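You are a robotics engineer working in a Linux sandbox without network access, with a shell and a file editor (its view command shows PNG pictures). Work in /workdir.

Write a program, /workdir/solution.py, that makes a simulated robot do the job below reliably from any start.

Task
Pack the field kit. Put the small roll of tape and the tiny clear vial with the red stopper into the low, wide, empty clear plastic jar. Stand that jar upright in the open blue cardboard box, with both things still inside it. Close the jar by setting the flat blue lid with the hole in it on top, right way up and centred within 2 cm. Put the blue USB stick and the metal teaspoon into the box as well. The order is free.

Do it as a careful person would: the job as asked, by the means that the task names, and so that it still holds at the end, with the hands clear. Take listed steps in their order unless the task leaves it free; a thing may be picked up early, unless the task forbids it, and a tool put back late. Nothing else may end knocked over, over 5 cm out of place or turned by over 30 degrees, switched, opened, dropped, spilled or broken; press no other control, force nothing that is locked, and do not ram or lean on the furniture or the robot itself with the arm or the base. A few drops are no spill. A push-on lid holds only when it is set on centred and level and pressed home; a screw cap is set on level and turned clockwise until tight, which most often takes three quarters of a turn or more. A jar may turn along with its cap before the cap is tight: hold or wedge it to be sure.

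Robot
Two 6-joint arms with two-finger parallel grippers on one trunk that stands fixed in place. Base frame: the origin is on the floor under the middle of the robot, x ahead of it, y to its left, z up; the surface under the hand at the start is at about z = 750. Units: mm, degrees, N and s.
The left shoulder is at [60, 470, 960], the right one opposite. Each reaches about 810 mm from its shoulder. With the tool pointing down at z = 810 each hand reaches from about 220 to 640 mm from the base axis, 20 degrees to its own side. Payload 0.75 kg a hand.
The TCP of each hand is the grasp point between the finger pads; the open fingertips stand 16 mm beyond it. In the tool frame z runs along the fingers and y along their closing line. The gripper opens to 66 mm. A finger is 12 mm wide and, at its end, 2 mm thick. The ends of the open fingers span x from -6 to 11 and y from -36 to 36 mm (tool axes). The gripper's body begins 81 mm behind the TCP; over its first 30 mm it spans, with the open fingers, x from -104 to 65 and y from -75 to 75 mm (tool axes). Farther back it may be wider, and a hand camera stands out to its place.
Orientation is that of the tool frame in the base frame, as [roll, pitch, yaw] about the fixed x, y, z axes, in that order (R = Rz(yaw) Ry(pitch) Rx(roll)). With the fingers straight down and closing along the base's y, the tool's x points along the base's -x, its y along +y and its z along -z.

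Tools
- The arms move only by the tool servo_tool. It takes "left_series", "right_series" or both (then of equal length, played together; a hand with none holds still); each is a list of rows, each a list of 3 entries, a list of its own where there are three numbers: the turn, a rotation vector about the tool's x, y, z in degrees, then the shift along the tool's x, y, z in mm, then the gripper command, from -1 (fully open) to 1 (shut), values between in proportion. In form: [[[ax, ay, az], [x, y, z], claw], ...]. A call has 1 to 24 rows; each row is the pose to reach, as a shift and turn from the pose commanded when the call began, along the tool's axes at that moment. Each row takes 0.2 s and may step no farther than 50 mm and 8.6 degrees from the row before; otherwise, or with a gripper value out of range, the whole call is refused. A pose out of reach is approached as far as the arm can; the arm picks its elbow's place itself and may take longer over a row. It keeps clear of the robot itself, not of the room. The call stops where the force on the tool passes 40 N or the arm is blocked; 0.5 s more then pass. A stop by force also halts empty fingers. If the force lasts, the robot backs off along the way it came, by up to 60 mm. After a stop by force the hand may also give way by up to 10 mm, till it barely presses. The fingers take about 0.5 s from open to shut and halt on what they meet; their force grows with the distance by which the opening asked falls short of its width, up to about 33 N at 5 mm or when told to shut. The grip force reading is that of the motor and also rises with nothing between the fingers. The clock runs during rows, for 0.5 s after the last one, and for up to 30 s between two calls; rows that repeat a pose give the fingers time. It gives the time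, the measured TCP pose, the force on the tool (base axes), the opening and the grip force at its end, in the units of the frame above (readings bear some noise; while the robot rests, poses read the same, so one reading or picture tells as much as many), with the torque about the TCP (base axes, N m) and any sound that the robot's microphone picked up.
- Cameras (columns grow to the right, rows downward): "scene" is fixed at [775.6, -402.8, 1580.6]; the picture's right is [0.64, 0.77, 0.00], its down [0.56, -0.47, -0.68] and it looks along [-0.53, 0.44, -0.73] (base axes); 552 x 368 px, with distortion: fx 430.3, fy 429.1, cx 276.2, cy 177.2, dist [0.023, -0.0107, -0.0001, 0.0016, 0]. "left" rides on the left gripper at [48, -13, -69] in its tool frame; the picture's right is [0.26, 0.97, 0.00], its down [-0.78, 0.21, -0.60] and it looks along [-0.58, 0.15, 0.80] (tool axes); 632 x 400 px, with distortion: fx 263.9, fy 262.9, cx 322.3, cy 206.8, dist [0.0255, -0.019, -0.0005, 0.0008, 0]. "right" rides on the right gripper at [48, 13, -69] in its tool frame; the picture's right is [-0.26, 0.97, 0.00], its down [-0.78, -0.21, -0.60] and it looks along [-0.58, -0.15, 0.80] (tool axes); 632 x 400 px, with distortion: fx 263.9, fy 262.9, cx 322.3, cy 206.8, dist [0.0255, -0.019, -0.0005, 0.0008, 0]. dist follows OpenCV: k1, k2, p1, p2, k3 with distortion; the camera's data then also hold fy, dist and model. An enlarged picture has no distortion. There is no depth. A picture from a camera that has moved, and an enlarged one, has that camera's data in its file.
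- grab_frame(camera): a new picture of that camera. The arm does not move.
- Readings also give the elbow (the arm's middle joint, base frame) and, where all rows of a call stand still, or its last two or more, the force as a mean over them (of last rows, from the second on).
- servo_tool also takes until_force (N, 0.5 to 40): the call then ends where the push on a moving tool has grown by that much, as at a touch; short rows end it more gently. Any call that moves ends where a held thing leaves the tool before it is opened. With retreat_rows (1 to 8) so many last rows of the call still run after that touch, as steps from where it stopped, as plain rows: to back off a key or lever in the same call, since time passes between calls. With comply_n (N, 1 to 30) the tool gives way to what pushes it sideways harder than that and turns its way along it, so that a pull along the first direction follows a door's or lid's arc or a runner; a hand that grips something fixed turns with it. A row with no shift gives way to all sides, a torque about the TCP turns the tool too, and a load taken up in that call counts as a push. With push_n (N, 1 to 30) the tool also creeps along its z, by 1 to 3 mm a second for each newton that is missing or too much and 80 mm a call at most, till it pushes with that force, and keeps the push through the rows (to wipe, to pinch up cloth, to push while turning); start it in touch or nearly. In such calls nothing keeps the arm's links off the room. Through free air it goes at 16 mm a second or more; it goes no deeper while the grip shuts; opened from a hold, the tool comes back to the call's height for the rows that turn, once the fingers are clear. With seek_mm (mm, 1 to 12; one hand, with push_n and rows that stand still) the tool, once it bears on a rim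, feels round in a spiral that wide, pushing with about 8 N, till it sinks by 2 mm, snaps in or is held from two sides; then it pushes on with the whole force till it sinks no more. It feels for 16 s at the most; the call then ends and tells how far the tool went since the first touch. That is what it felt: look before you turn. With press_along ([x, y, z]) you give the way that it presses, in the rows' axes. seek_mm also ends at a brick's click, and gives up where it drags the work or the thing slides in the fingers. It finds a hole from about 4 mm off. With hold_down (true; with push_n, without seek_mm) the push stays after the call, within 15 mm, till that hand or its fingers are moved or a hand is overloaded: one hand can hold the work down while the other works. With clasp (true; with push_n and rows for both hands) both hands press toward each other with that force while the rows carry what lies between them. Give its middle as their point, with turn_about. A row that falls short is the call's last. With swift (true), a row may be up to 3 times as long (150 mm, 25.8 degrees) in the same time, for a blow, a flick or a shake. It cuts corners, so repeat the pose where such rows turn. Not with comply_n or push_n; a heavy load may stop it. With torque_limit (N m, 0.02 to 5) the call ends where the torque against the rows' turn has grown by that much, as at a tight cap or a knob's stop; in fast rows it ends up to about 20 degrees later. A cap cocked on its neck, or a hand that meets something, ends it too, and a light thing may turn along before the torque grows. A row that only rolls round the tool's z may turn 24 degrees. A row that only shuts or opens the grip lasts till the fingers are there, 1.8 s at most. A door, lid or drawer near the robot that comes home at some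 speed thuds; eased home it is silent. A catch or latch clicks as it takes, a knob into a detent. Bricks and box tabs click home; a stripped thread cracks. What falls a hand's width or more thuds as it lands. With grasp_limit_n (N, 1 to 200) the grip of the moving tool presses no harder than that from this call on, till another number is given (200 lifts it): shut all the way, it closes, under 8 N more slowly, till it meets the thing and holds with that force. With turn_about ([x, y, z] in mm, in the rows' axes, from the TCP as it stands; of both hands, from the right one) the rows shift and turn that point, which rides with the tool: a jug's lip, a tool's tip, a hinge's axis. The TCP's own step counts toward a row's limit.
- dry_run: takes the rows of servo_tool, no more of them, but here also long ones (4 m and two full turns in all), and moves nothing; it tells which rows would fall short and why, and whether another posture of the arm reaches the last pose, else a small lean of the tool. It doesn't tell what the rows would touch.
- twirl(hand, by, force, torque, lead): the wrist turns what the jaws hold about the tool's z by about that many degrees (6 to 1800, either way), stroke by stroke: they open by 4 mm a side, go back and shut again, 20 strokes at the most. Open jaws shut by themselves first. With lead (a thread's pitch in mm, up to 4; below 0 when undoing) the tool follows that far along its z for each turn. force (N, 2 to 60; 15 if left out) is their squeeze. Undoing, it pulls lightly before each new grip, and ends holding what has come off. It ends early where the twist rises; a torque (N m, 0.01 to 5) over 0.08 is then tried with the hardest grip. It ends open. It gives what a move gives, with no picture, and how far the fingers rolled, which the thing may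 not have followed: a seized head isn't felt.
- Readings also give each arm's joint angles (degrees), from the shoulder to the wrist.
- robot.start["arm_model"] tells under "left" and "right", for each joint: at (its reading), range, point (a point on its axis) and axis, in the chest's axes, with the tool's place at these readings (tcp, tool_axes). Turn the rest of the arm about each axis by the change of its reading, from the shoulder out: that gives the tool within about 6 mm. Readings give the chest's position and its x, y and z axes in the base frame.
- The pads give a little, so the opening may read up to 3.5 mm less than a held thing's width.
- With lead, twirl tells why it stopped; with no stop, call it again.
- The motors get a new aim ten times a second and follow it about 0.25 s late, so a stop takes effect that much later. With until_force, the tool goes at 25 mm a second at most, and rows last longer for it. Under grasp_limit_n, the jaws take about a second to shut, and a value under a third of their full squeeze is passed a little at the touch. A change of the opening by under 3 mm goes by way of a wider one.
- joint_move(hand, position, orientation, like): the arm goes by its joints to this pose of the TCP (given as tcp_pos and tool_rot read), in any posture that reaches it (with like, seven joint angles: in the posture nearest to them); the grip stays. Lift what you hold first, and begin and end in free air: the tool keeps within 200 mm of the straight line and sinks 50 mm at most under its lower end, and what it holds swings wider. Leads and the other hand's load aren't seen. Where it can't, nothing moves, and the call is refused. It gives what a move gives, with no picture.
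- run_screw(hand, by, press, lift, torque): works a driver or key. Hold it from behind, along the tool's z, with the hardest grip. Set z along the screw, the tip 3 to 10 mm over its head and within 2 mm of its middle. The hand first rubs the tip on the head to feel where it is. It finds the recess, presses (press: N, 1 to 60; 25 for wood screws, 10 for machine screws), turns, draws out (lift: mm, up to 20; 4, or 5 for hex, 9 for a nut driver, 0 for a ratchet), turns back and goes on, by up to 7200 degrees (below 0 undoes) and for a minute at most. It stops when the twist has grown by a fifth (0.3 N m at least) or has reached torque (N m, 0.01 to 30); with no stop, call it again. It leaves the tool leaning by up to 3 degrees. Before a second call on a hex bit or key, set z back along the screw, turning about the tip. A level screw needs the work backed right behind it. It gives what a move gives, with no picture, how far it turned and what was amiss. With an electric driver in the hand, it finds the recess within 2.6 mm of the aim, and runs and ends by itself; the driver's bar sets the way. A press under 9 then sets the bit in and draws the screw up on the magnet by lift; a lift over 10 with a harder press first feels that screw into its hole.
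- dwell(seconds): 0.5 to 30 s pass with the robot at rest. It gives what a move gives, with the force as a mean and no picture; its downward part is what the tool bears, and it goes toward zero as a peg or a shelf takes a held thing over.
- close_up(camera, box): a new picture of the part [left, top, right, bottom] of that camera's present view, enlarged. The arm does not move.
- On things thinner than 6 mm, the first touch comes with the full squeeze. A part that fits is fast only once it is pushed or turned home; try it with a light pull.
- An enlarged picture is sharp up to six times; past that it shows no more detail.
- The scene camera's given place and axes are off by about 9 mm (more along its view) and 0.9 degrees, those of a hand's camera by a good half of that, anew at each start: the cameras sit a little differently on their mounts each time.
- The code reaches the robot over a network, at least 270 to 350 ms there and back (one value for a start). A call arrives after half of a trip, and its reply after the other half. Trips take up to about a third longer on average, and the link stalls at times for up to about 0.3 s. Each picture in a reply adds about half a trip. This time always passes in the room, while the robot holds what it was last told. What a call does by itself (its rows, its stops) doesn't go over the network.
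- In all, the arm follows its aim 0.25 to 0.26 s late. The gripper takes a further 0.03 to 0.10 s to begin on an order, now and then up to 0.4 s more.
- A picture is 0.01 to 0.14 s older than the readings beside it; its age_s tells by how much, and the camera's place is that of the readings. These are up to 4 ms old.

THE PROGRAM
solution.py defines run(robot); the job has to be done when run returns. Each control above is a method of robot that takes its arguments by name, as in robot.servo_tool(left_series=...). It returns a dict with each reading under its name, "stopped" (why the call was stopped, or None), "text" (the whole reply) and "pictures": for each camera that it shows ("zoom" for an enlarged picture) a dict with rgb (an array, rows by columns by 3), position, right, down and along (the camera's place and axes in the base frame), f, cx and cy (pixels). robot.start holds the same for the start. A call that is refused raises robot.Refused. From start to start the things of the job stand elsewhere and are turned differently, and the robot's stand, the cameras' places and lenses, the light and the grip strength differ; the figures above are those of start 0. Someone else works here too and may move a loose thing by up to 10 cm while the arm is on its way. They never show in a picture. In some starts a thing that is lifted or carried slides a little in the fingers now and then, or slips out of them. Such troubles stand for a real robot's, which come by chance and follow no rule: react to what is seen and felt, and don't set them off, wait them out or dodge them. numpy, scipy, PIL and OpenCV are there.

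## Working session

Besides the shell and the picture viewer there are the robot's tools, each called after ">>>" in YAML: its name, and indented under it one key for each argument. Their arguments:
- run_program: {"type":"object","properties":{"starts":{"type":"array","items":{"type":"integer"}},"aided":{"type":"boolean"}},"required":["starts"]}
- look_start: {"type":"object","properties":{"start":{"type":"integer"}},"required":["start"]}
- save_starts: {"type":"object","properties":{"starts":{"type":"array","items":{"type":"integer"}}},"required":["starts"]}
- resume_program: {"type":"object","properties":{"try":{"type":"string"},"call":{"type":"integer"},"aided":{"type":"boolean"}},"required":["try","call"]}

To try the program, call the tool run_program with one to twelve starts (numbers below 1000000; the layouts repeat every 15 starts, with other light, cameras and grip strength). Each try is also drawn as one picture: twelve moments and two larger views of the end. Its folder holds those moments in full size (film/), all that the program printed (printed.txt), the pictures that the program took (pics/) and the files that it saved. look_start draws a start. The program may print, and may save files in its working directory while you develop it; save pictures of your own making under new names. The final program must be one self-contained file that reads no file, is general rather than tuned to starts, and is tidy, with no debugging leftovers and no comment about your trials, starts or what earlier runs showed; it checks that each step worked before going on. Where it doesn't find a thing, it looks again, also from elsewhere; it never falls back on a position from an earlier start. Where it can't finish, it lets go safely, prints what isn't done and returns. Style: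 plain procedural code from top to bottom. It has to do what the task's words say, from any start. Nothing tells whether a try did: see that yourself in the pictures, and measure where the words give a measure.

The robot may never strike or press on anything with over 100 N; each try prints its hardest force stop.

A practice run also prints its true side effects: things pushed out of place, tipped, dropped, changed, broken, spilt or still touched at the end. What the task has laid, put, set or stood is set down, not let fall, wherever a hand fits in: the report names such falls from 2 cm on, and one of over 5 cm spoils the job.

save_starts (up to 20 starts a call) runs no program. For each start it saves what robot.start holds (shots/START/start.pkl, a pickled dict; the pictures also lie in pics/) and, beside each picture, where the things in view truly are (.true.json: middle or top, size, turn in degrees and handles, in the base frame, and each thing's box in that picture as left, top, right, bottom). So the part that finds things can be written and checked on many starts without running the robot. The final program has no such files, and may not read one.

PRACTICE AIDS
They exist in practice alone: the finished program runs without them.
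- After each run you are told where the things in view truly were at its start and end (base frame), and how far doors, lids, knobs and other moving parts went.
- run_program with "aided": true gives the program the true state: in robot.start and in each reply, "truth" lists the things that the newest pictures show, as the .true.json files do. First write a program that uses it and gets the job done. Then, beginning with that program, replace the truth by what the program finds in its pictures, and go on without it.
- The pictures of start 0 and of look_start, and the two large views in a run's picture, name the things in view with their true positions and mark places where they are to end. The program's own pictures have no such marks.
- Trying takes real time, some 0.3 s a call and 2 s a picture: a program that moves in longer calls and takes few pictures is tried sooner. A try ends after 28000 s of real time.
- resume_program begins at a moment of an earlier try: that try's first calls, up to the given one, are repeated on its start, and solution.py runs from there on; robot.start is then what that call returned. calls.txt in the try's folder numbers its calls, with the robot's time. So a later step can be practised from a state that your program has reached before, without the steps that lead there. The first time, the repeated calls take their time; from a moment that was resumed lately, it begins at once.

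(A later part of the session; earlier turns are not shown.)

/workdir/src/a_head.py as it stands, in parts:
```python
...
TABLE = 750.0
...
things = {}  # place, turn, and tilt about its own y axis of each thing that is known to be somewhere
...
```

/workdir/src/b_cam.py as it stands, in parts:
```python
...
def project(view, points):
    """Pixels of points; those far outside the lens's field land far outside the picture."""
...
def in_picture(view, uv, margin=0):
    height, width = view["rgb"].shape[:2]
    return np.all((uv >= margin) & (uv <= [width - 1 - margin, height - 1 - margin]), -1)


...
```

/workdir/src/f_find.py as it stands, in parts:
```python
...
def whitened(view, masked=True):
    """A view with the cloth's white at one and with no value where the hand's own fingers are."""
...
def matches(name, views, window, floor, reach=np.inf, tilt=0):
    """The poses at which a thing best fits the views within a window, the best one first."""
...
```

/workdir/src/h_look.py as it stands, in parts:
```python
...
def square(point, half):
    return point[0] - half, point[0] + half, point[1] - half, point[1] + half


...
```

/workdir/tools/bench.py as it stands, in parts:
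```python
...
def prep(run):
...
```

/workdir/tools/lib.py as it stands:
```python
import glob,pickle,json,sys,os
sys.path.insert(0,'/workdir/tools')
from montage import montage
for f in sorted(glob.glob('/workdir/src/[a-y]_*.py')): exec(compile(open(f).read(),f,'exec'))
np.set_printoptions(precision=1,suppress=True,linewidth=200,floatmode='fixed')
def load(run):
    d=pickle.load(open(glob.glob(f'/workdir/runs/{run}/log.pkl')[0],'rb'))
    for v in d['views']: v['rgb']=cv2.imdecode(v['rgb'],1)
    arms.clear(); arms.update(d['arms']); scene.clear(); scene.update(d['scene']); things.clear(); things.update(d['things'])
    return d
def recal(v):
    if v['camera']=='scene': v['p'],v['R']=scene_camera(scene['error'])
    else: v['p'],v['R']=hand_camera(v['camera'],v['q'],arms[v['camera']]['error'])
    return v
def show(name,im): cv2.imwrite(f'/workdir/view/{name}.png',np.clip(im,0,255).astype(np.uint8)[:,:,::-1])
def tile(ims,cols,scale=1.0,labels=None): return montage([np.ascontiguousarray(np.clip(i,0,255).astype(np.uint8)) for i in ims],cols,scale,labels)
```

>>> run_program:
  starts: [67,68,69,70,71,72,73,74,75,76,77,78]

```text
start 67: the program ran to its end; ended at 751 s after 278 calls; force stops 0; side effects: none; picture: runs/019_start67/film.png
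truly, at the start (base frame, mm): tape roll middle [277.0, 331.0, 759.0], turned -70.0 degrees; collecting jar middle [565.0, 182.0, 778.0], turned -90.0 degrees; small vial middle [485.0, 146.0, 757.0], turned 0.0 degrees; kit box inside top [341.0, -72.0, 752.0], turned -163.0 degrees; jar lid middle [333.0, 92.0, 757.0], turned -17.0 degrees; usb stick middle [393.0, 181.0, 754.0], turned 21.0 degrees; open kit box middle [341.0, -72.0, 776.0], turned -163.0 degrees; teaspoon middle [319.0, -220.0, 757.0], turned -155.0 degrees; vial stopper middle [485.0, 171.0, 758.0], turned 0.0 degrees; foam disc middle [533.0, -14.0, 767.0], turned 83.0 degrees; porcelain sand sachet middle [525.0, 260.0, 758.0]; filter tube middle [548.0, -16.0, 769.0], turned 83.0 degrees; filter pad middle [543.0, -16.0, 764.0], turned 84.0 degrees; quartz sand sachet middle [541.0, 49.0, 759.0]; filter tube middle [599.0, -23.0, 769.0], turned 83.0 degrees; funnel middle [587.0, 98.0, 772.0], turned -90.0 degrees
truly, at the end (base frame, mm): tape roll middle [288.0, -82.0, 765.0], turned -34.0 degrees; collecting jar middle [288.0, -76.0, 777.0], turned -104.0 degrees; small vial middle [289.0, -82.0, 778.0], turned -30.0 degrees; kit box inside top [341.0, -72.0, 752.0], turned -163.0 degrees; jar lid middle [291.0, -77.0, 807.0], turned -15.0 degrees; usb stick middle [339.0, -54.0, 756.0], turned 90.0 degrees; open kit box middle [341.0, -72.0, 776.0], turned -163.0 degrees; teaspoon middle [361.0, -82.0, 759.0], turned 41.0 degrees; sponge middle [505.0, -670.0, 766.0]
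truly, parts that move: salt jar clasp turns from 0 (shut) to 155 (open) degrees: 155 at the start, 155 to 155 on the way, 155 at the end; lamp head turns from 0 (shut) to 45 (open) degrees: -0 at the start, -0 to -0 on the way, -0 at the end
p:spoon p:stick p:jar p:tape p:vial p:lid The kit is packed.

start 68: the program ran to its end; ended at 841 s after 319 calls; force stops 0; side effects: none; picture: runs/019_start68/film.png
truly, at the start (base frame, mm): tape roll middle [420.0, 253.0, 759.0], turned 133.0 degrees; collecting jar middle [615.0, 132.0, 778.0], turned -90.0 degrees; kit box inside top [401.0, -88.0, 752.0], turned 2.0 degrees; jar lid middle [266.0, 40.0, 757.0], turned -22.0 degrees; usb stick middle [466.0, 68.0, 754.0], turned 92.0 degrees; open kit box middle [401.0, -88.0, 776.0], turned 2.0 degrees; teaspoon middle [427.0, -276.0, 757.0], turned 126.0 degrees; porcelain sand sachet middle [575.0, 210.0, 758.0]; vial stopper middle [535.0, 121.0, 758.0], turned 0.0 degrees; foam disc middle [583.0, -64.0, 767.0], turned 83.0 degrees; filter tube middle [598.0, -66.0, 769.0], turned 83.0 degrees; filter pad middle [593.0, -66.0, 764.0], turned 84.0 degrees; quartz sand sachet middle [591.0, -1.0, 759.0]; small bag middle [650.0, 333.0, 753.0], turned -94.0 degrees; granite sachet middle [687.0, 219.0, 760.0]; filter tube middle [649.0, -73.0, 769.0], turned 83.0 degrees
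truly, at the end (base frame, mm): tape roll middle [347.0, -85.0, 765.0], turned -26.0 degrees; collecting jar middle [354.0, -77.0, 777.0], turned 173.0 degrees; small vial middle [354.0, -78.0, 778.0], turned 18.0 degrees; kit box inside top [401.0, -88.0, 752.0], turned 2.0 degrees; jar lid middle [355.0, -77.0, 804.0], turned -32.0 degrees; usb stick middle [463.0, -107.0, 756.0], turned -35.0 degrees; open kit box middle [401.0, -88.0, 776.0], turned 2.0 degrees; teaspoon middle [422.0, -86.0, 759.0], turned 37.0 degrees; sponge middle [555.0, -720.0, 766.0]
truly, parts that move: salt jar clasp turns from 0 (shut) to 155 (open) degrees: 155 at the start, 155 to 155 on the way, 155 at the end; salt jar lid turns from 0 (shut) to 203 (open) degrees: 203.2 at the start, 203.2 to 203.2 on the way, 203.2 at the end
p:spoon p:spoon p:spoon s:spoon p:stick p:jar p:tape p:vial p:lid The kit is packed.

start 69: the program ran to its end; ended at 673 s after 274 calls; force stops 0; side effects: none; picture: runs/019_start69/film.png
truly, at the start (base frame, mm): tape roll middle [263.0, 331.0, 759.0], turned 179.0 degrees; collecting jar middle [565.0, 182.0, 778.0], turned -90.0 degrees; kit box inside top [315.0, -61.0, 752.0], turned -8.0 degrees; jar lid middle [367.0, 106.0, 757.0], turned 129.0 degrees; usb stick middle [368.0, 206.0, 754.0], turned 103.0 degrees; open kit box middle [315.0, -61.0, 776.0], turned -8.0 degrees; teaspoon middle [252.0, -300.0, 757.0], turned -26.0 degrees; foam disc middle [533.0, -14.0, 767.0], turned 83.0 degrees; filter tube middle [548.0, -16.0, 769.0], turned 83.0 degrees; filter pad middle [543.0, -15.0, 764.0], turned 84.0 degrees; porcelain sand sachet middle [525.0, 261.0, 758.0]; quartz sand sachet middle [541.0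, 49.0, 759.0]; filter tube middle [599.0, -22.0, 769.0], turned 83.0 degrees; enamel dish middle [601.0, -103.0, 756.0], turned -90.0 degrees; small bag middle [600.0, 383.0, 753.0], turned -94.0 degrees; filter tube middle [613.0, 36.0, 769.0], turned -39.0 degrees
truly, at the end (base frame, mm): tape roll middle [268.0, -38.0, 765.0], turned 161.0 degrees; collecting jar middle [263.0, -45.0, 777.0], turned -146.0 degrees; small vial middle [264.0, -40.0, 778.0], turned 101.0 degrees; kit box inside top [315.0, -61.0, 752.0], turned -8.0 degrees; jar lid middle [265.0, -46.0, 807.0], turned 111.0 degrees; usb stick middle [314.0, -39.0, 756.0], turned 100.0 degrees; open kit box middle [315.0, -61.0, 776.0], turned -8.0 degrees; teaspoon middle [338.0, -74.0, 759.0], turned 16.0 degrees; sponge middle [505.0, -670.0, 766.0]; porcelain sand sachet middle [525.0, 261.0, 758.0]; small bag middle [600.0, 383.0, 753.0], turned -94.0 degrees
truly, parts that move: salt jar clasp turns from 0 (shut) to 155 (open) degrees: 155 at the start, 155 to 155 on the way, 155 at the end; lamp head turns from 0 (shut) to 45 (open) degrees: -0 at the start, -0 to -0 on the way, -0 at the end
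p:spoon p:stick p:jar p:tape p:vial p:lid The kit is packed.

start 70: the program ran to its end; ended at 691 s after 274 calls; force stops 0; side effects: none; picture: runs/019_start70/film.png
truly, at the start (base frame, mm): tape roll middle [392.0, 132.0, 759.0], turned 151.0 degrees; collecting jar middle [565.0, 182.0, 778.0], turned -90.0 degrees; small vial middle [485.0, 146.0, 757.0], turned 0.0 degrees; kit box inside top [325.0, -74.0, 752.0], turned 11.0 degrees; jar lid middle [228.0, 75.0, 757.0], turned -111.0 degrees; usb stick middle [376.0, 54.0, 754.0], turned -180.0 degrees; open kit box middle [325.0, -74.0, 776.0], turned 11.0 degrees; teaspoon middle [308.0, -220.0, 757.0], turned -26.0 degrees; foam disc middle [533.0, -14.0, 767.0], turned 83.0 degrees; filter tube middle [548.0, -16.0, 769.0], turned 83.0 degrees; filter pad middle [543.0, -16.0, 764.0], turned 84.0 degrees; vial stopper middle [485.0, 171.0, 758.0], turned 0.0 degrees; quartz sand sachet middle [541.0, 49.0, 759.0]; filter tube middle [599.0, -23.0, 769.0], turned 83.0 degrees; porcelain sand sachet middle [525.0, 260.0, 758.0]; enamel dish middle [600.0, -103.0, 756.0], turned -90.0 degrees
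truly, at the end (base frame, mm): tape roll middle [272.0, -73.0, 765.0], turned -165.0 degrees; collecting jar middle [273.0, -63.0, 777.0], turned -117.0 degrees; small vial middle [270.0, -66.0, 778.0], turned -54.0 degrees; kit box inside top [325.0, -74.0, 752.0], turned 11.0 degrees; jar lid middle [274.0, -62.0, 809.0], turned -117.0 degrees; usb stick middle [325.0, -53.0, 756.0], turned 83.0 degrees; open kit box middle [325.0, -74.0, 776.0], turned 11.0 degrees; teaspoon middle [346.0, -82.0, 759.0], turned 35.0 degrees; sponge middle [505.0, -670.0, 766.0]; porcelain sand sachet middle [525.0, 260.0, 758.0]; small bag middle [600.0, 383.0, 753.0], turned -94.0 degrees
truly, parts that move: salt jar clasp turns from 0 (shut) to 155 (open) degrees: 155 at the start, 155 to 155 on the way, 155 at the end; soda jar clasp turns from 0 (shut) to 155 (open) degrees: 155 at the start, 155 to 155 on the way, 155 at the end
p:spoon p:stick p:jar p:tape p:vial p:lid The kit is packed.

start 71: the program ran to its end; ended at 748 s after 293 calls; force stops 0; side effects: none; picture: runs/019_start71/film.png
truly, at the start (base frame, mm): tape roll middle [456.0, 413.0, 759.0], turned 103.0 degrees; collecting jar middle [615.0, 232.0, 778.0], turned -90.0 degrees; small vial middle [535.0, 196.0, 757.0], turned 0.0 degrees; kit box inside top [372.0, 11.0, 752.0], turned 0.0 degrees; jar lid middle [372.0, 141.0, 757.0], turned -178.0 degrees; usb stick middle [480.0, 234.0, 754.0], turned -44.0 degrees; open kit box middle [372.0, 11.0, 776.0], turned 0.0 degrees; teaspoon middle [397.0, -175.0, 757.0], turned -84.0 degrees; foam disc middle [583.0, 36.0, 767.0], turned 83.0 degrees; filter tube middle [598.0, 34.0, 769.0], turned 83.0 degrees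; filter pad middle [593.0, 35.0, 764.0], turned 84.0 degrees; quartz sand sachet middle [591.0, 99.0, 759.0]; filter tube middle [649.0, 28.0, 769.0], turned 83.0 degrees; vial stopper middle [535.0, 221.0, 758.0], turned 0.0 degrees; enamel dish middle [651.0, -53.0, 756.0], turned -90.0 degrees; funnel middle [637.0, 148.0, 772.0], turned -90.0 degrees
truly, at the end (base frame, mm): tape roll middle [318.0, 27.0, 765.0], turned 48.0 degrees; collecting jar middle [314.0, 18.0, 777.0], turned 55.0 degrees; small vial middle [320.0, 26.0, 778.0], turned -163.0 degrees; kit box inside top [372.0, 11.0, 752.0], turned 0.0 degrees; jar lid middle [314.0, 19.0, 804.0], turned 170.0 degrees; usb stick middle [432.0, -14.0, 756.0], turned -37.0 degrees; open kit box middle [372.0, 11.0, 776.0], turned 0.0 degrees; teaspoon middle [391.0, 11.0, 759.0], turned 36.0 degrees; sponge middle [555.0, -620.0, 766.0]; porcelain sand sachet middle [575.0, 311.0, 758.0]
truly, parts that move: salt jar clasp turns from 0 (shut) to 155 (open) degrees: 155 at the start, 155 to 155 on the way, 155 at the end
p:spoon p:stick p:jar p:tape p:vial p:lid The kit is packed.

start 72: the program ran to its end; ended at 722 s after 280 calls; force stops 0; side effects: none; picture: runs/019_start72/film.png
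truly, at the start (base frame, mm): tape roll middle [240.0, 244.0, 759.0], turned 152.0 degrees; collecting jar middle [565.0, 182.0, 778.0], turned -90.0 degrees; small vial middle [485.0, 146.0, 757.0], turned 0.0 degrees; kit box inside top [323.0, -129.0, 752.0], turned 171.0 degrees; jar lid middle [295.0, 142.0, 757.0], turned 157.0 degrees; usb stick middle [399.0, 128.0, 754.0], turned 141.0 degrees; open kit box middle [323.0, -129.0, 776.0], turned 171.0 degrees; teaspoon middle [408.0, -259.0, 757.0], turned 11.0 degrees; porcelain sand sachet middle [525.0, 260.0, 758.0]; vial stopper middle [485.0, 171.0, 758.0], turned 0.0 degrees; foam disc middle [533.0, -14.0, 767.0], turned 83.0 degrees; filter tube middle [548.0, -16.0, 769.0], turned 83.0 degrees; filter pad middle [543.0, -16.0, 764.0], turned 84.0 degrees; filter tube middle [599.0, -23.0, 769.0], turned 83.0 degrees; quartz sand sachet middle [541.0, 49.0, 759.0]; small bag middle [600.0, 383.0, 753.0], turned -94.0 degrees
truly, at the end (base frame, mm): tape roll middle [287.0, -107.0, 765.0], turned -172.0 degrees; collecting jar middle [277.0, -104.0, 777.0], turned -107.0 degrees; small vial middle [286.0, -107.0, 778.0], turned 30.0 degrees; kit box inside top [323.0, -129.0, 752.0], turned 171.0 degrees; jar lid middle [279.0, -105.0, 807.0], turned -90.0 degrees; usb stick middle [323.0, -107.0, 756.0], turned 73.0 degrees; open kit box middle [323.0, -129.0, 776.0], turned 171.0 degrees; teaspoon middle [343.0, -133.0, 759.0], turned 27.0 degrees; sponge middle [505.0, -670.0, 766.0]; porcelain sand sachet middle [525.0, 260.0, 758.0]; vial stopper middle [274.0, -85.0, 778.0], turned 30.0 degrees; small bag middle [600.0, 383.0, 753.0], turned -94.0 degrees
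truly, parts that move: salt jar clasp turns from 0 (shut) to 155 (open) degrees: 155 at the start, 155 to 155 on the way, 155 at the end
p:spoon p:stick p:jar p:tape p:vial p:lid The kit is packed.

start 73: the program ran to its end; ended at 1182 s after 431 calls; force stops 0; side effects: none; picture: runs/019_start73/film.png
truly, at the start (base frame, mm): tape roll middle [358.0, 114.0, 759.0], turned 90.0 degrees; collecting jar middle [565.0, 182.0, 778.0], turned -90.0 degrees; small vial middle [485.0, 146.0, 757.0], turned 0.0 degrees; kit box inside top [326.0, -56.0, 752.0], turned 167.0 degrees; jar lid middle [271.0, 107.0, 757.0], turned -148.0 degrees; usb stick middle [396.0, 183.0, 754.0], turned -152.0 degrees; open kit box middle [326.0, -56.0, 776.0], turned 167.0 degrees; teaspoon middle [341.0, -252.0, 757.0], turned 157.0 degrees; foam disc middle [533.0, -14.0, 767.0], turned 83.0 degrees; filter tube middle [548.0, -16.0, 769.0], turned 83.0 degrees; filter pad middle [543.0, -16.0, 764.0], turned 84.0 degrees; quartz sand sachet middle [541.0, 49.0, 759.0]; filter tube middle [599.0, -23.0, 769.0], turned 83.0 degrees; enamel dish middle [600.0, -103.0, 756.0], turned -90.0 degrees; filter tube middle [613.0, 35.0, 769.0], turned -39.0 degrees; vial stopper middle [485.0, 171.0, 758.0], turned 0.0 degrees
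truly, at the end (base frame, mm): tape roll middle [289.0, -33.0, 765.0], turned 63.0 degrees; collecting jar middle [280.0, -33.0, 777.0], turned -174.0 degrees; small vial middle [283.0, -31.0, 778.0], turned 42.0 degrees; kit box inside top [326.0, -56.0, 752.0], turned 167.0 degrees; jar lid middle [281.0, -33.0, 804.0], turned -155.0 degrees; usb stick middle [381.0, -96.0, 756.0], turned -61.0 degrees; open kit box middle [326.0, -56.0, 776.0], turned 167.0 degrees; teaspoon middle [348.0, -61.0, 759.0], turned 26.0 degrees; sponge middle [505.0, -670.0, 766.0]; porcelain sand sachet middle [525.0, 260.0, 758.0]
truly, parts that move: lamp head turns from 0 (shut) to 45 (open) degrees: -0 at the start, -0 to -0 on the way, -0 at the end; salt jar clasp turns from 0 (shut) to 155 (open) degrees: 155 at the start, 155 to 155 on the way, 155 at the end; salt jar lid turns from 0 (shut) to 203 (open) degrees: 203.2 at the start, 203.2 to 203.2 on the way, 203.2 at the end
p:spoon !! 86 stopped in row 10 (right hand): the held
p:right p:spoon s:spoon s:spoon p:stick p:jar p:tape p:vial p:lid !! 325 stopped in row 10 (left hand): the held 
p:left p:lid s:lid p:left p:lid The kit is packed.

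start 74: the program ran to its end; ended at 2184 s after 719 calls; force stops 0; side effects: jar lid is still touched; jar lid was dropped, not set down; picture: runs/019_start74/film.png
truly, at the start (base frame, mm): tape roll middle [276.0, 250.0, 759.0], turned -7.0 degrees; collecting jar middle [565.0, 182.0, 778.0], turned -90.0 degrees; small vial middle [485.0, 146.0, 757.0], turned 0.0 degrees; kit box inside top [330.0, -70.0, 752.0], turned 0.0 degrees; jar lid middle [254.0, 134.0, 757.0], turned -120.0 degrees; usb stick middle [349.0, 182.0, 754.0], turned 114.0 degrees; open kit box middle [330.0, -70.0, 776.0], turned 0.0 degrees; teaspoon middle [260.0, -322.0, 757.0], turned 42.0 degrees; foam disc middle [533.0, -14.0, 767.0], turned 83.0 degrees; filter tube middle [548.0, -16.0, 769.0], turned 83.0 degrees; porcelain sand sachet middle [525.0, 261.0, 758.0]; filter pad middle [543.0, -15.0, 764.0], turned 84.0 degrees; vial stopper middle [485.0, 171.0, 758.0], turned 0.0 degrees; quartz sand sachet middle [541.0, 49.0, 759.0]; filter tube middle [599.0, -22.0, 769.0], turned 83.0 degrees; enamel dish middle [601.0, -103.0, 756.0], turned -90.0 degrees
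truly, at the end (base frame, mm): tape roll middle [268.0, -58.0, 765.0], turned -30.0 degrees; collecting jar middle [277.0, -60.0, 777.0], turned -119.0 degrees; kit box inside top [330.0, -70.0, 752.0], turned 0.0 degrees; jar lid middle [188.0, -91.0, 783.0], turned 58.0 degrees; usb stick middle [333.0, -51.0, 756.0], turned 72.0 degrees; open kit box middle [330.0, -70.0, 776.0], turned 0.0 degrees; teaspoon middle [348.0, -86.0, 759.0], turned 25.0 degrees; sponge middle [505.0, -670.0, 766.0]; porcelain sand sachet middle [525.0, 261.0, 758.0]
truly, parts that move: lamp head turns from 0 (shut) to 45 (open) degrees: -0 at the start, -0 to -0 on the way, -0 at the end; salt jar clasp turns from 0 (shut) to 155 (open) degrees: 155 at the start, 155 to 155 on the way, 155 at the end; module button slides from 0 (shut) to 2 (open) mm: -0 at the start, -0 to -0 on the way, -0 at the end; soda jar clasp turns from 0 (shut) to 155 (open) degrees: 155 at the start, 155 to 155 on the way, 155 at the end; salt jar lid turns from 0 (shut) to 203 (open) degrees: 203.2 at the start, 203.2 to 203.2 on the way, 203.2 at the end
p:spoon p:spoon p:spoon s:spoon p:stick p:jar p:tape p:vial p:lid !! 302 stopped in row 19 (left hand): the held 
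p:left p:lid s:lid p:lid s:lid p:lid s:lid p:lid s:lid p:lid s:lid p:lid s:lid p:lid s:lid p:lid s:lid s:lid Not packed: lid

start 75: the program ran to its end; ended at 709 s after 284 calls; force stops 0; side effects: none; picture: runs/019_start75/film.png
truly, at the start (base frame, mm): tape roll middle [248.0, 276.0, 759.0], turned 101.0 degrees; collecting jar middle [615.0, 232.0, 778.0], turned -90.0 degrees; kit box inside top [323.0, -43.0, 752.0], turned 174.0 degrees; jar lid middle [345.0, 117.0, 757.0], turned -82.0 degrees; usb stick middle [425.0, 70.0, 754.0], turned -107.0 degrees; open kit box middle [323.0, -43.0, 776.0], turned 174.0 degrees; teaspoon middle [282.0, -271.0, 757.0], turned -101.0 degrees; vial stopper middle [535.0, 221.0, 758.0], turned 0.0 degrees; porcelain sand sachet middle [575.0, 311.0, 758.0]; foam disc middle [583.0, 36.0, 767.0], turned 83.0 degrees; filter tube middle [598.0, 34.0, 769.0], turned 83.0 degrees; filter pad middle [593.0, 35.0, 764.0], turned 84.0 degrees; funnel middle [637.0, 148.0, 772.0], turned -90.0 degrees; small bag middle [650.0, 433.0, 753.0], turned -94.0 degrees; quartz sand sachet middle [591.0, 99.0, 759.0]; granite sachet middle [687.0, 319.0, 760.0]
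truly, at the end (base frame, mm): tape roll middle [292.0, -102.0, 765.0], turned -18.0 degrees; collecting jar middle [282.0, -101.0, 777.0], turned -138.0 degrees; small vial middle [284.0, -101.0, 778.0], turned 31.0 degrees; kit box inside top [331.0, -126.0, 752.0], turned 169.0 degrees; jar lid middle [282.0, -103.0, 807.0], turned -102.0 degrees; usb stick middle [339.0, -102.0, 756.0], turned -71.0 degrees; open kit box middle [331.0, -126.0, 776.0], turned 169.0 degrees; teaspoon middle [346.0, -142.0, 759.0], turned 13.0 degrees; sponge middle [555.0, -620.0, 766.0]; porcelain sand sachet middle [575.0, 311.0, 758.0]; vial stopper middle [271.0, -79.0, 778.0], turned 31.0 degrees
truly, parts that move: salt jar clasp turns from 0 (shut) to 155 (open) degrees: 155 at the start, 155 to 155 on the way, 155 at the end
p:spoon p:stick p:jar p:tape p:vial p:lid The kit is packed.

start 76: the program ran to its end; ended at 802 s after 321 calls; force stops 0; side effects: none; picture: runs/019_start76/film.png
truly, at the start (base frame, mm): tape roll middle [308.0, 304.0, 759.0], turned 21.0 degrees; collecting jar middle [615.0, 232.0, 778.0], turned -90.0 degrees; small vial middle [535.0, 196.0, 757.0], turned 0.0 degrees; kit box inside top [349.0, 42.0, 752.0], turned -177.0 degrees; jar lid middle [357.0, 197.0, 757.0], turned -67.0 degrees; usb stick middle [470.0, 233.0, 754.0], turned -18.0 degrees; open kit box middle [349.0, 42.0, 776.0], turned -177.0 degrees; teaspoon middle [395.0, -204.0, 757.0], turned -138.0 degrees; foam disc middle [583.0, 36.0, 767.0], turned 83.0 degrees; filter tube middle [598.0, 34.0, 769.0], turned 83.0 degrees; filter pad middle [593.0, 35.0, 764.0], turned 84.0 degrees; quartz sand sachet middle [591.0, 99.0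, 759.0]; porcelain sand sachet middle [575.0, 311.0, 758.0]; vial stopper middle [535.0, 221.0, 758.0], turned 0.0 degrees; filter tube middle [649.0, 28.0, 769.0], turned 83.0 degrees; enamel dish middle [651.0, -53.0, 756.0], turned -90.0 degrees
truly, at the end (base frame, mm): tape roll middle [293.0, 52.0, 765.0], turned -17.0 degrees; collecting jar middle [302.0, 54.0, 777.0], turned 160.0 degrees; small vial middle [298.0, 56.0, 778.0], turned -54.0 degrees; kit box inside top [349.0, 42.0, 752.0], turned -177.0 degrees; jar lid middle [301.0, 54.0, 804.0], turned -82.0 degrees; usb stick middle [411.0, 33.0, 756.0], turned 28.0 degrees; open kit box middle [349.0, 42.0, 776.0], turned -177.0 degrees; teaspoon middle [367.0, 42.0, 759.0], turned 39.0 degrees; sponge middle [555.0, -620.0, 766.0]; porcelain sand sachet middle [575.0, 311.0, 758.0]
truly, parts that move: salt jar clasp turns from 0 (shut) to 155 (open) degrees: 155 at the start, 155 to 155 on the way, 155 at the end; salt jar lid turns from 0 (shut) to 203 (open) degrees: 203.2 at the start, 203.2 to 203.2 on the way, 203.2 at the end
p:spoon p:stick p:jar p:tape p:tape p:tape s:tape p:vial p:lid The kit is packed.

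start 77: the program ran to its end; ended at 2942 s after 798 calls; force stops 3, the hardest at 40 N; side effects: none; picture: runs/019_start77/film.png
truly, at the start (base frame, mm): tape roll middle [253.0, 366.0, 759.0], turned 81.0 degrees; collecting jar middle [565.0, 232.0, 778.0], turned -90.0 degrees; small vial middle [485.0, 196.0, 757.0], turned 0.0 degrees; kit box inside top [298.0, -40.0, 752.0], turned 111.0 degrees; jar lid middle [311.0, 156.0, 757.0], turned -130.0 degrees; usb stick middle [423.0, 148.0, 754.0], turned 91.0 degrees; open kit box middle [298.0, -40.0, 776.0], turned 111.0 degrees; teaspoon middle [285.0, -264.0, 757.0], turned -98.0 degrees; foam disc middle [533.0, 36.0, 767.0], turned 83.0 degrees; filter tube middle [548.0, 34.0, 769.0], turned 83.0 degrees; filter pad middle [543.0, 34.0, 764.0], turned 84.0 degrees; quartz sand sachet middle [541.0, 99.0, 759.0]; filter tube middle [599.0, 27.0, 769.0], turned 83.0 degrees; enamel dish middle [600.0, -53.0, 756.0], turned -90.0 degrees; porcelain sand sachet middle [525.0, 310.0, 758.0]; vial stopper middle [485.0, 221.0, 758.0], turned 0.0 degrees
truly, at the end (base frame, mm): tape roll middle [333.0, -25.0, 765.0], turned 44.0 degrees; collecting jar middle [339.0, -23.0, 777.0], turned -118.0 degrees; small vial middle [335.0, -22.0, 778.0], turned -54.0 degrees; kit box inside top [366.0, -72.0, 752.0], turned 109.0 degrees; jar lid middle [339.0, -24.0, 804.0], turned -138.0 degrees; usb stick middle [385.0, -30.0, 756.0], turned 99.0 degrees; open kit box middle [366.0, -72.0, 776.0], turned 109.0 degrees; teaspoon middle [285.0, -264.0, 757.0], turned -98.0 degrees; sponge middle [505.0, -620.0, 766.0]; porcelain sand sachet middle [525.0, 310.0, 758.0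]; small bag middle [600.0, 433.0, 753.0], turned -94.0 degrees
truly, parts that move: salt jar clasp turns from 0 (shut) to 155 (open) degrees: 155 at the start, 155 to 155 on the way, 155 at the end; soda jar clasp turns from 0 (shut) to 155 (open) degrees: 155 at the start, 155 to 155 on the way, 155 at the end; space key slides from 0 (shut) to 2 (open) mm: -0 at the start, -0 to -0 on the way, -0 at the end; reset button slides from 0 (shut) to 1 (open) mm: -0 at the start, -0 to -0 on the way, -0 at the end
p:spoon s:spoon !! 109 stopped in row 11 (right hand): the forc
p:spoon s:spoon p:spoon s:spoon p:spoon p:spoon p:spoon s:spoon p:spoon p:spoon p:spoon s:spoon p:spoon s:spoon p:spoon p:spoon p:stick !! 440 stopped in row 5 (left hand): the force 
!! 442 stopped in row 5 (left hand): the force 
p:jar p:left s:box p:jar p:left s:box p:jar p:tape p:vial p:lid Not packed: spoon

start 78: the program ran to its end; ended at 669 s after 272 calls; force stops 0; side effects: none; picture: runs/019_start78/film.png
truly, at the start (base frame, mm): tape roll middle [257.0, 348.0, 759.0], turned -74.0 degrees; collecting jar middle [615.0, 232.0, 778.0], turned -90.0 degrees; small vial middle [535.0, 196.0, 757.0], turned 0.0 degrees; kit box inside top [408.0, 16.0, 752.0], turned 87.0 degrees; jar lid middle [279.0, 107.0, 757.0], turned -9.0 degrees; usb stick middle [422.0, 232.0, 754.0], turned 173.0 degrees; open kit box middle [408.0, 16.0, 776.0], turned 87.0 degrees; teaspoon middle [298.0, -177.0, 757.0], turned -31.0 degrees; foam disc middle [583.0, 36.0, 767.0], turned 83.0 degrees; filter tube middle [598.0, 34.0, 769.0], turned 83.0 degrees; filter pad middle [593.0, 35.0, 764.0], turned 84.0 degrees; vial stopper middle [535.0, 221.0, 758.0],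 turned 0.0 degrees; quartz sand sachet middle [591.0, 99.0, 759.0]
truly, at the end (base frame, mm): tape roll middle [406.0, 68.0, 765.0], turned -92.0 degrees; collecting jar middle [415.0, 69.0, 777.0], turned 152.0 degrees; small vial middle [413.0, 70.0, 778.0], turned -29.0 degrees; kit box inside top [408.0, 16.0, 752.0], turned 87.0 degrees; jar lid middle [417.0, 68.0, 807.0], turned 1.0 degrees; usb stick middle [384.0, 24.0, 756.0], turned 159.0 degrees; open kit box middle [408.0, 16.0, 776.0], turned 87.0 degrees; teaspoon middle [409.0, -8.0, 759.0], turned -129.0 degrees; sponge middle [555.0, -620.0, 766.0]; porcelain sand sachet middle [575.0, 311.0, 758.0]
truly, parts that move: salt jar clasp turns from 0 (shut) to 155 (open) degrees: 155 at the start, 155 to 155 on the way, 155 at the end
p:spoon p:stick p:jar p:tape p:vial p:lid The kit is packed.
```

```bash
cd /workdir/tools; grep -v "sighted_anywhere spoon = None" ../runs/019_start77/trace.txt | cut -c1-130 | head -130
```

```text
calibrate left = True 
calibrate right = True 
sighted_anywhere box = 0.95 [299.1 -40.1 750.0] y110 
sighted_anywhere jar = 0.66 [568.8 228.0 753.0] y0 
sighted_anywhere tape = 0.99 [258.0 365.0 750.0] y0 
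sighted_anywhere lid = 0.80 [314.0 154.5 750.0] y0 
sighted_anywhere vial = 1.03 [488.2 201.0 753.0] y90 
sighted_anywhere stick = 0.89 [425.8 144.5 750.0] y90 
> pack spoon call 61
 > search spoon call 61
  sighted_anywhere spoon = 0.54 [590.8 438.8 750.0] y198 
  sighted_anywhere spoon = 0.55 [ 744.5 -129.2  750.0] y320 
  sighted_anywhere spoon = 0.56 [ 284.0 -254.0  750.0] y89 
  sighted_anywhere spoon = 0.55 [ 624.8 -460.2  750.0] y158 
  sighted_anywhere spoon = 0.58 [ 743.2 -463.2  750.0] y157 
 search spoon = True 
 plan spoon = cost 37 right lean -25 tip 0 y157 
 sighted spoon = None  v51
 !! stopped 109 servo_tool stopped in row 11 (right hand): the force on the tool passed its limit at 40 N (the readings are from a
 sighted spoon = None  v52
 sighted spoon = None  v53
 sighted spoon = None  v54
 forget spoon = None 
 pick_up spoon right = False w66.1
> pack spoon call 119
 > search spoon call 119
  sighted_anywhere spoon = 0.57 [ 811.2 -393.8  750.0] y199 
  sighted_anywhere spoon = 0.54 [590.5 439.5 750.0] y200 
  sighted_anywhere spoon = 0.54 [ 286.0 -238.8  750.0] y91 
  sighted_anywhere spoon = 0.56 [ 579.5 -450.0  750.0] y339 
  sighted_anywhere spoon = 0.45 [ 752.0 -466.8  750.0] y156 
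 search spoon = True 
 plan spoon = None 
 plan spoon = None 
 forget spoon = None 
> pack spoon call 166
 > search spoon call 166
  sighted_anywhere spoon = 0.57 [ 971.0 -435.2  750.0] y351 
  sighted_anywhere spoon = 0.57 [ 742.5 -125.0  750.0] y318 
  sighted_anywhere spoon = 0.58 [ 415.8 -183.5  750.0] y19 
  sighted_anywhere spoon = 0.52 [ 580.5 -322.5  750.0] y139 
  sighted_anywhere spoon = 0.54 [ 580.8 -447.8  750.0] y335 
 search spoon = True 
 plan spoon = cost 2 right lean -5 tip 0 y19 
 sighted spoon = 0.53 [ 408.0 -163.5  750.0] y209 d[-7.8 20.0  0.0] v103
 pick_up spoon right = False w66.1
> pack spoon call 217
 plan spoon = cost 1 right lean 0 tip 0 y209 
 sighted spoon = 0.53 [ 385.2 -170.5  750.0] y33 d[-22.8  -7.0   0.0] v104
 pick_up spoon right = False w66.1
> pack spoon call 221
 plan spoon = cost 3 right lean 0 tip 0 y33 
 sighted spoon = None  v105
 sighted spoon = None  v106
 sighted spoon = None  v107
 sighted spoon = None  v108
 forget spoon = None 
 pick_up spoon right = False w66.1
> pack spoon call 231
 > search spoon call 231
  sighted_anywhere spoon = 0.56 [433.2 190.5 750.0] y265 
  sighted_anywhere spoon = 0.58 [805.8 232.5 750.0] y180 
  sighted_anywhere spoon = 0.57 [ 742.5 -128.0  750.0] y321 
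  sighted_anywhere spoon = 0.59 [ 416.0 -183.8  750.0] y19 
  sighted_anywhere spoon = 0.55 [ 624.8 -460.2  750.0] y158 
  sighted_anywhere spoon = 0.44 [ 752.0 -467.0  750.0] y156 
 search spoon = True 
 plan spoon = cost 2 right lean -5 tip 0 y19 
 sighted spoon = 0.55 [ 409.2 -162.8  750.0] y209 d[-6.8 21.0  0.0] v133
 pick_up spoon right = False w66.1
> pack spoon call 281
 plan spoon = cost 1 right lean 0 tip 0 y209 
 sighted spoon = None  v134
 sighted spoon = None  v135
 sighted spoon = None  v136
 sighted spoon = 0.53 [ 381.5 -172.0  750.0] y33 d[-27.8  -9.2   0.0] v137
 pick_up spoon right = False w66.1
> pack spoon call 291
 plan spoon = cost 3 right lean 0 tip 0 y33 
 sighted spoon = None  v138
 sighted spoon = None  v139
 sighted spoon = None  v140
 sighted spoon = None  v141
 forget spoon = None 
 pick_up spoon right = False w66.1
> pack spoon call 301
 > search spoon call 301
  sighted_anywhere spoon = 0.52 [439.8 529.5 750.0] y220 
  sighted_anywhere spoon = 0.55 [807.2 231.5 750.0] y180 
  sighted_anywhere spoon = 0.54 [ 742.2 -125.5  750.0] y318 
  sighted_anywhere spoon = 0.53 [ 623.5 -460.0  750.0] y158 
  sighted_anywhere spoon = 0.43 [ 742.5 -462.8  750.0] y156 
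 search spoon = True 
 plan spoon = None 
 plan spoon = None 
 forget spoon = None 
> pack spoon call 347
 > search spoon call 347
  sighted_anywhere spoon = 0.57 [433.2 190.5 750.0] y265 
  sighted_anywhere spoon = 0.56 [ 741.0 -125.5  750.0] y319 
  sighted_anywhere spoon = 0.59 [ 416.0 -183.2  750.0] y19 
  sighted_anywhere spoon = 0.53 [ 580.2 -447.0  750.0] y335 
  sighted_anywhere spoon = 0.44 [ 742.8 -462.5  750.0] y156 
 search spoon = True 
 plan spoon = cost 2 right lean -5 tip 0 y19 
 sighted spoon = 0.54 [ 409.8 -162.5  750.0] y209 d[-6.2 20.8  0.0] v190
 pick_up spoon right = False w66.1
> pack spoon call 399
 plan spoon = cost 1 right lean 0 tip 0 y209 
 sighted spoon = 0.53 [ 385.2 -171.5  750.0] y34 d[-24.5  -9.0   0.0] v191
 pick_up spoon right = False w66.1
> pack spoon call 404
 plan spoon = cost 2 right lean 0 tip 0 y34 
 sighted spoon = None  v192
 sighted spoon = None  v193
 sighted spoon = None  v194
 sighted spoon = None  v195
 forget spoon = None 
 pick_up spoon right = False w66.1
> pack stick call 415
 plan stick = cost 1 left lean 0 tip 0 y90 
 sighted stick = 0.81 [426.0 145.0 750.0] y91 d[0.2 0.5 0.0] v196
 lower left = True w42.0 miss[-0.3 -0.1  0.1]
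 sighted stick = 0.86 [425.5 144.5 750.0] y90 d[-0.5 -0.5  0.0] v197
 lower left = True w42.0 miss[ 0.2  0.2 -1.7]
 pick_up stick left = True w16.9
 best_end left = [311.8 -39.7 752.0] y422 
 best_end left = [374.5 -21.8 766.0] y460 
 sighted stick = 0.67 [377.5 -23.1 827.1] y104 d[2.5 0.5 0.0] v200
 !! stopped 440 servo_tool stopped in row 5 (left hand): the force on the tool passed its limit at 40 N (the readings are from aft
```

```bash
cd /workdir/tools; sed -n '/stopped 440/,/pack tape/p' ../runs/019_start77/trace.txt | cut -c1-130; python3 - <<'E'
from bench import *
d=prep('019_start77'); V=d['views']
sp=np.array([282.,-257,755]); ims=[];L=[]
for v in V[22:60]:
    uv=project(v,sp)
    if in_picture(v,uv,5) and len(ims)<9:
        w=whitened(v); things.clear()
        m=matches('spoon',[w],square(sp,150),TABLE,40)
        ims.append(v['rgb']); L.append('%d %s %s'%(v['n'],v['camera'],'%.2f %s y%.0f'%(m[0]['score'],m[0]['at'][:2],m[0]['yaw']) if m else ''))
ims+= [V[103]['rgb']]; L+=['103']
show('a',tile(ims,3,0.8,L))
E
```

```text
 !! stopped 440 servo_tool stopped in row 5 (left hand): the force on the tool passed its limit at 40 N (the readings are from aft
 !! stopped 442 servo_tool stopped in row 5 (left hand): the force on the tool passed its limit at 40 N (the readings are from aft
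 lower left = True w16.9 miss[-1.1  1.3 -1.2]
 let_go left = None w65.9
 take_home left = True 
 sighted stick = 0.83 [375.9 -19.2 752.0] y99 d[  2.5   1.2 -12.9] v201
> pack jar call 455
 plan jar = cost 18 left lean 0 tip 0 y330 
 sighted jar = 0.85 [568.0 227.8 753.0] y0 d[-0.8 -0.2  0.0] v202
 lower left = True w22.1 miss[ 0.5  0.9 -1.4]
 sighted jar = 0.84 [568.5 228.0 753.0] y0 d[0.5 0.2 0.0] v203
 lower left = True w22.1 miss[-0.6  1.1  1.3]
 pick_up jar left = True w3.2
 best_end left = [327.0 -32.4 752.0] y304 
 best_end left = [337.3 -25.1 752.0] y300 
 sighted jar = None  v206
 lower left = False w3.2 miss[ 2.5 -2.3 10.1]
 best_end left = [337.3 -25.1 752.0] y300 
 sighted jar = None  v208
 lower left = False w3.2 miss[ 2.7 -2.9  9.8]
 best_end left = [337.3 -25.1 752.0] y300 
 sighted jar = None  v210
 lower left = False w3.2 miss[ 2.3 -3.1 10.0]
 take_home left = False 
 > put_aside left call 512
  best_end left = [260.0  75.0 750.0] y300 
  lower left = True w3.2 miss[ 1.7 -1.0  1.4]
  let_go left = None w65.9
 > search box call 525
  sighted_anywhere box = 0.97 [365.6 -71.1 750.0] y108 
 search box = True 
> pack jar call 533
 plan jar = cost 17 left lean 0 tip 0 y-60 
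 sighted jar = 0.62 [263.2  74.4 750.0] y0 d[ 1.2  0.8 -1.4] v218
 lower left = True w22.6 miss[ 0.5 -1.1  1.5]
 sighted jar = 0.61 [263.7  75.1 750.0] y0 d[0.5 0.8 0.0] v219
 lower left = True w22.6 miss[ 0.6 -1.1  0.3]
 pick_up jar left = True w3.0
 best_end left = [337.3 -25.1 752.0] y300 
 sighted jar = None  v221
 lower left = False w3.0 miss[ 2.0 -3.0  8.4]
 best_end left = [337.3 -25.1 752.0] y300 
 sighted jar = None  v223
 lower left = False w3.0 miss[ 1.8 -2.4  8.7]
 best_end left = [337.3 -25.1 752.0] y300 
 sighted jar = None  v225
 lower left = False w3.0 miss[ 1.6 -1.7 11.3]
 best_end left = [337.3 -25.1 752.0] y300 
 sighted jar = None  v227
 lower left = False w3.0 miss[ 1.4 -2.0  8.4]
 take_home left = False 
 > put_aside left call 594
  best_end left = [260.0  75.0 750.0] y300 
  lower left = True w2.9 miss[0.3 0.1 1.4]
  let_go left = None w65.9
 > search box call 607
  sighted_anywhere box = 0.97 [366.1 -71.9 750.0] y108 
 search box = True 
> pack jar call 615
 plan jar = cost 17 left lean 0 tip 0 y-60 
 sighted jar = 0.60 [262.9  75.7 750.0] y0 d[ 2.5  0.8 -1.4] v235
 lower left = True w21.6 miss[-0.6  1.5 -1.1]
 sighted jar = 0.61 [263.4  76.0 750.0] y0 d[0.5 0.2 0.0] v236
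 lower left = True w21.6 miss[-0.2  0.1 -0.3]
 pick_up jar left = True w3.2
 best_end left = [337.3 -25.1 752.0] y300 
 sighted jar = None  v238
 lower left = False w3.2 miss[ 0.8 -1.0  8.7]
 best_end left = [337.3 -25.1 752.0] y300 
 sighted jar = None  v240
 lower left = False w3.2 miss[ 2.0 -2.8  8.3]
 best_end left = [337.3 -25.1 752.0] y300 
 sighted jar = None  v242
 lower left = False w3.2 miss[ 1.5 -2.2  8.0]
 best_end left = [337.3 -25.1 752.0] y300 
 sighted jar = None  v244
 lower left = True w2.9 miss[-0.6  0.1  2.3]
 let_go left = None w65.7
 take_home left = True 
 sighted jar = 0.89 [339.5 -24.8 752.0] y0 d[ 2.8  0.5 -2.3] v245
> pack tape call 684
```

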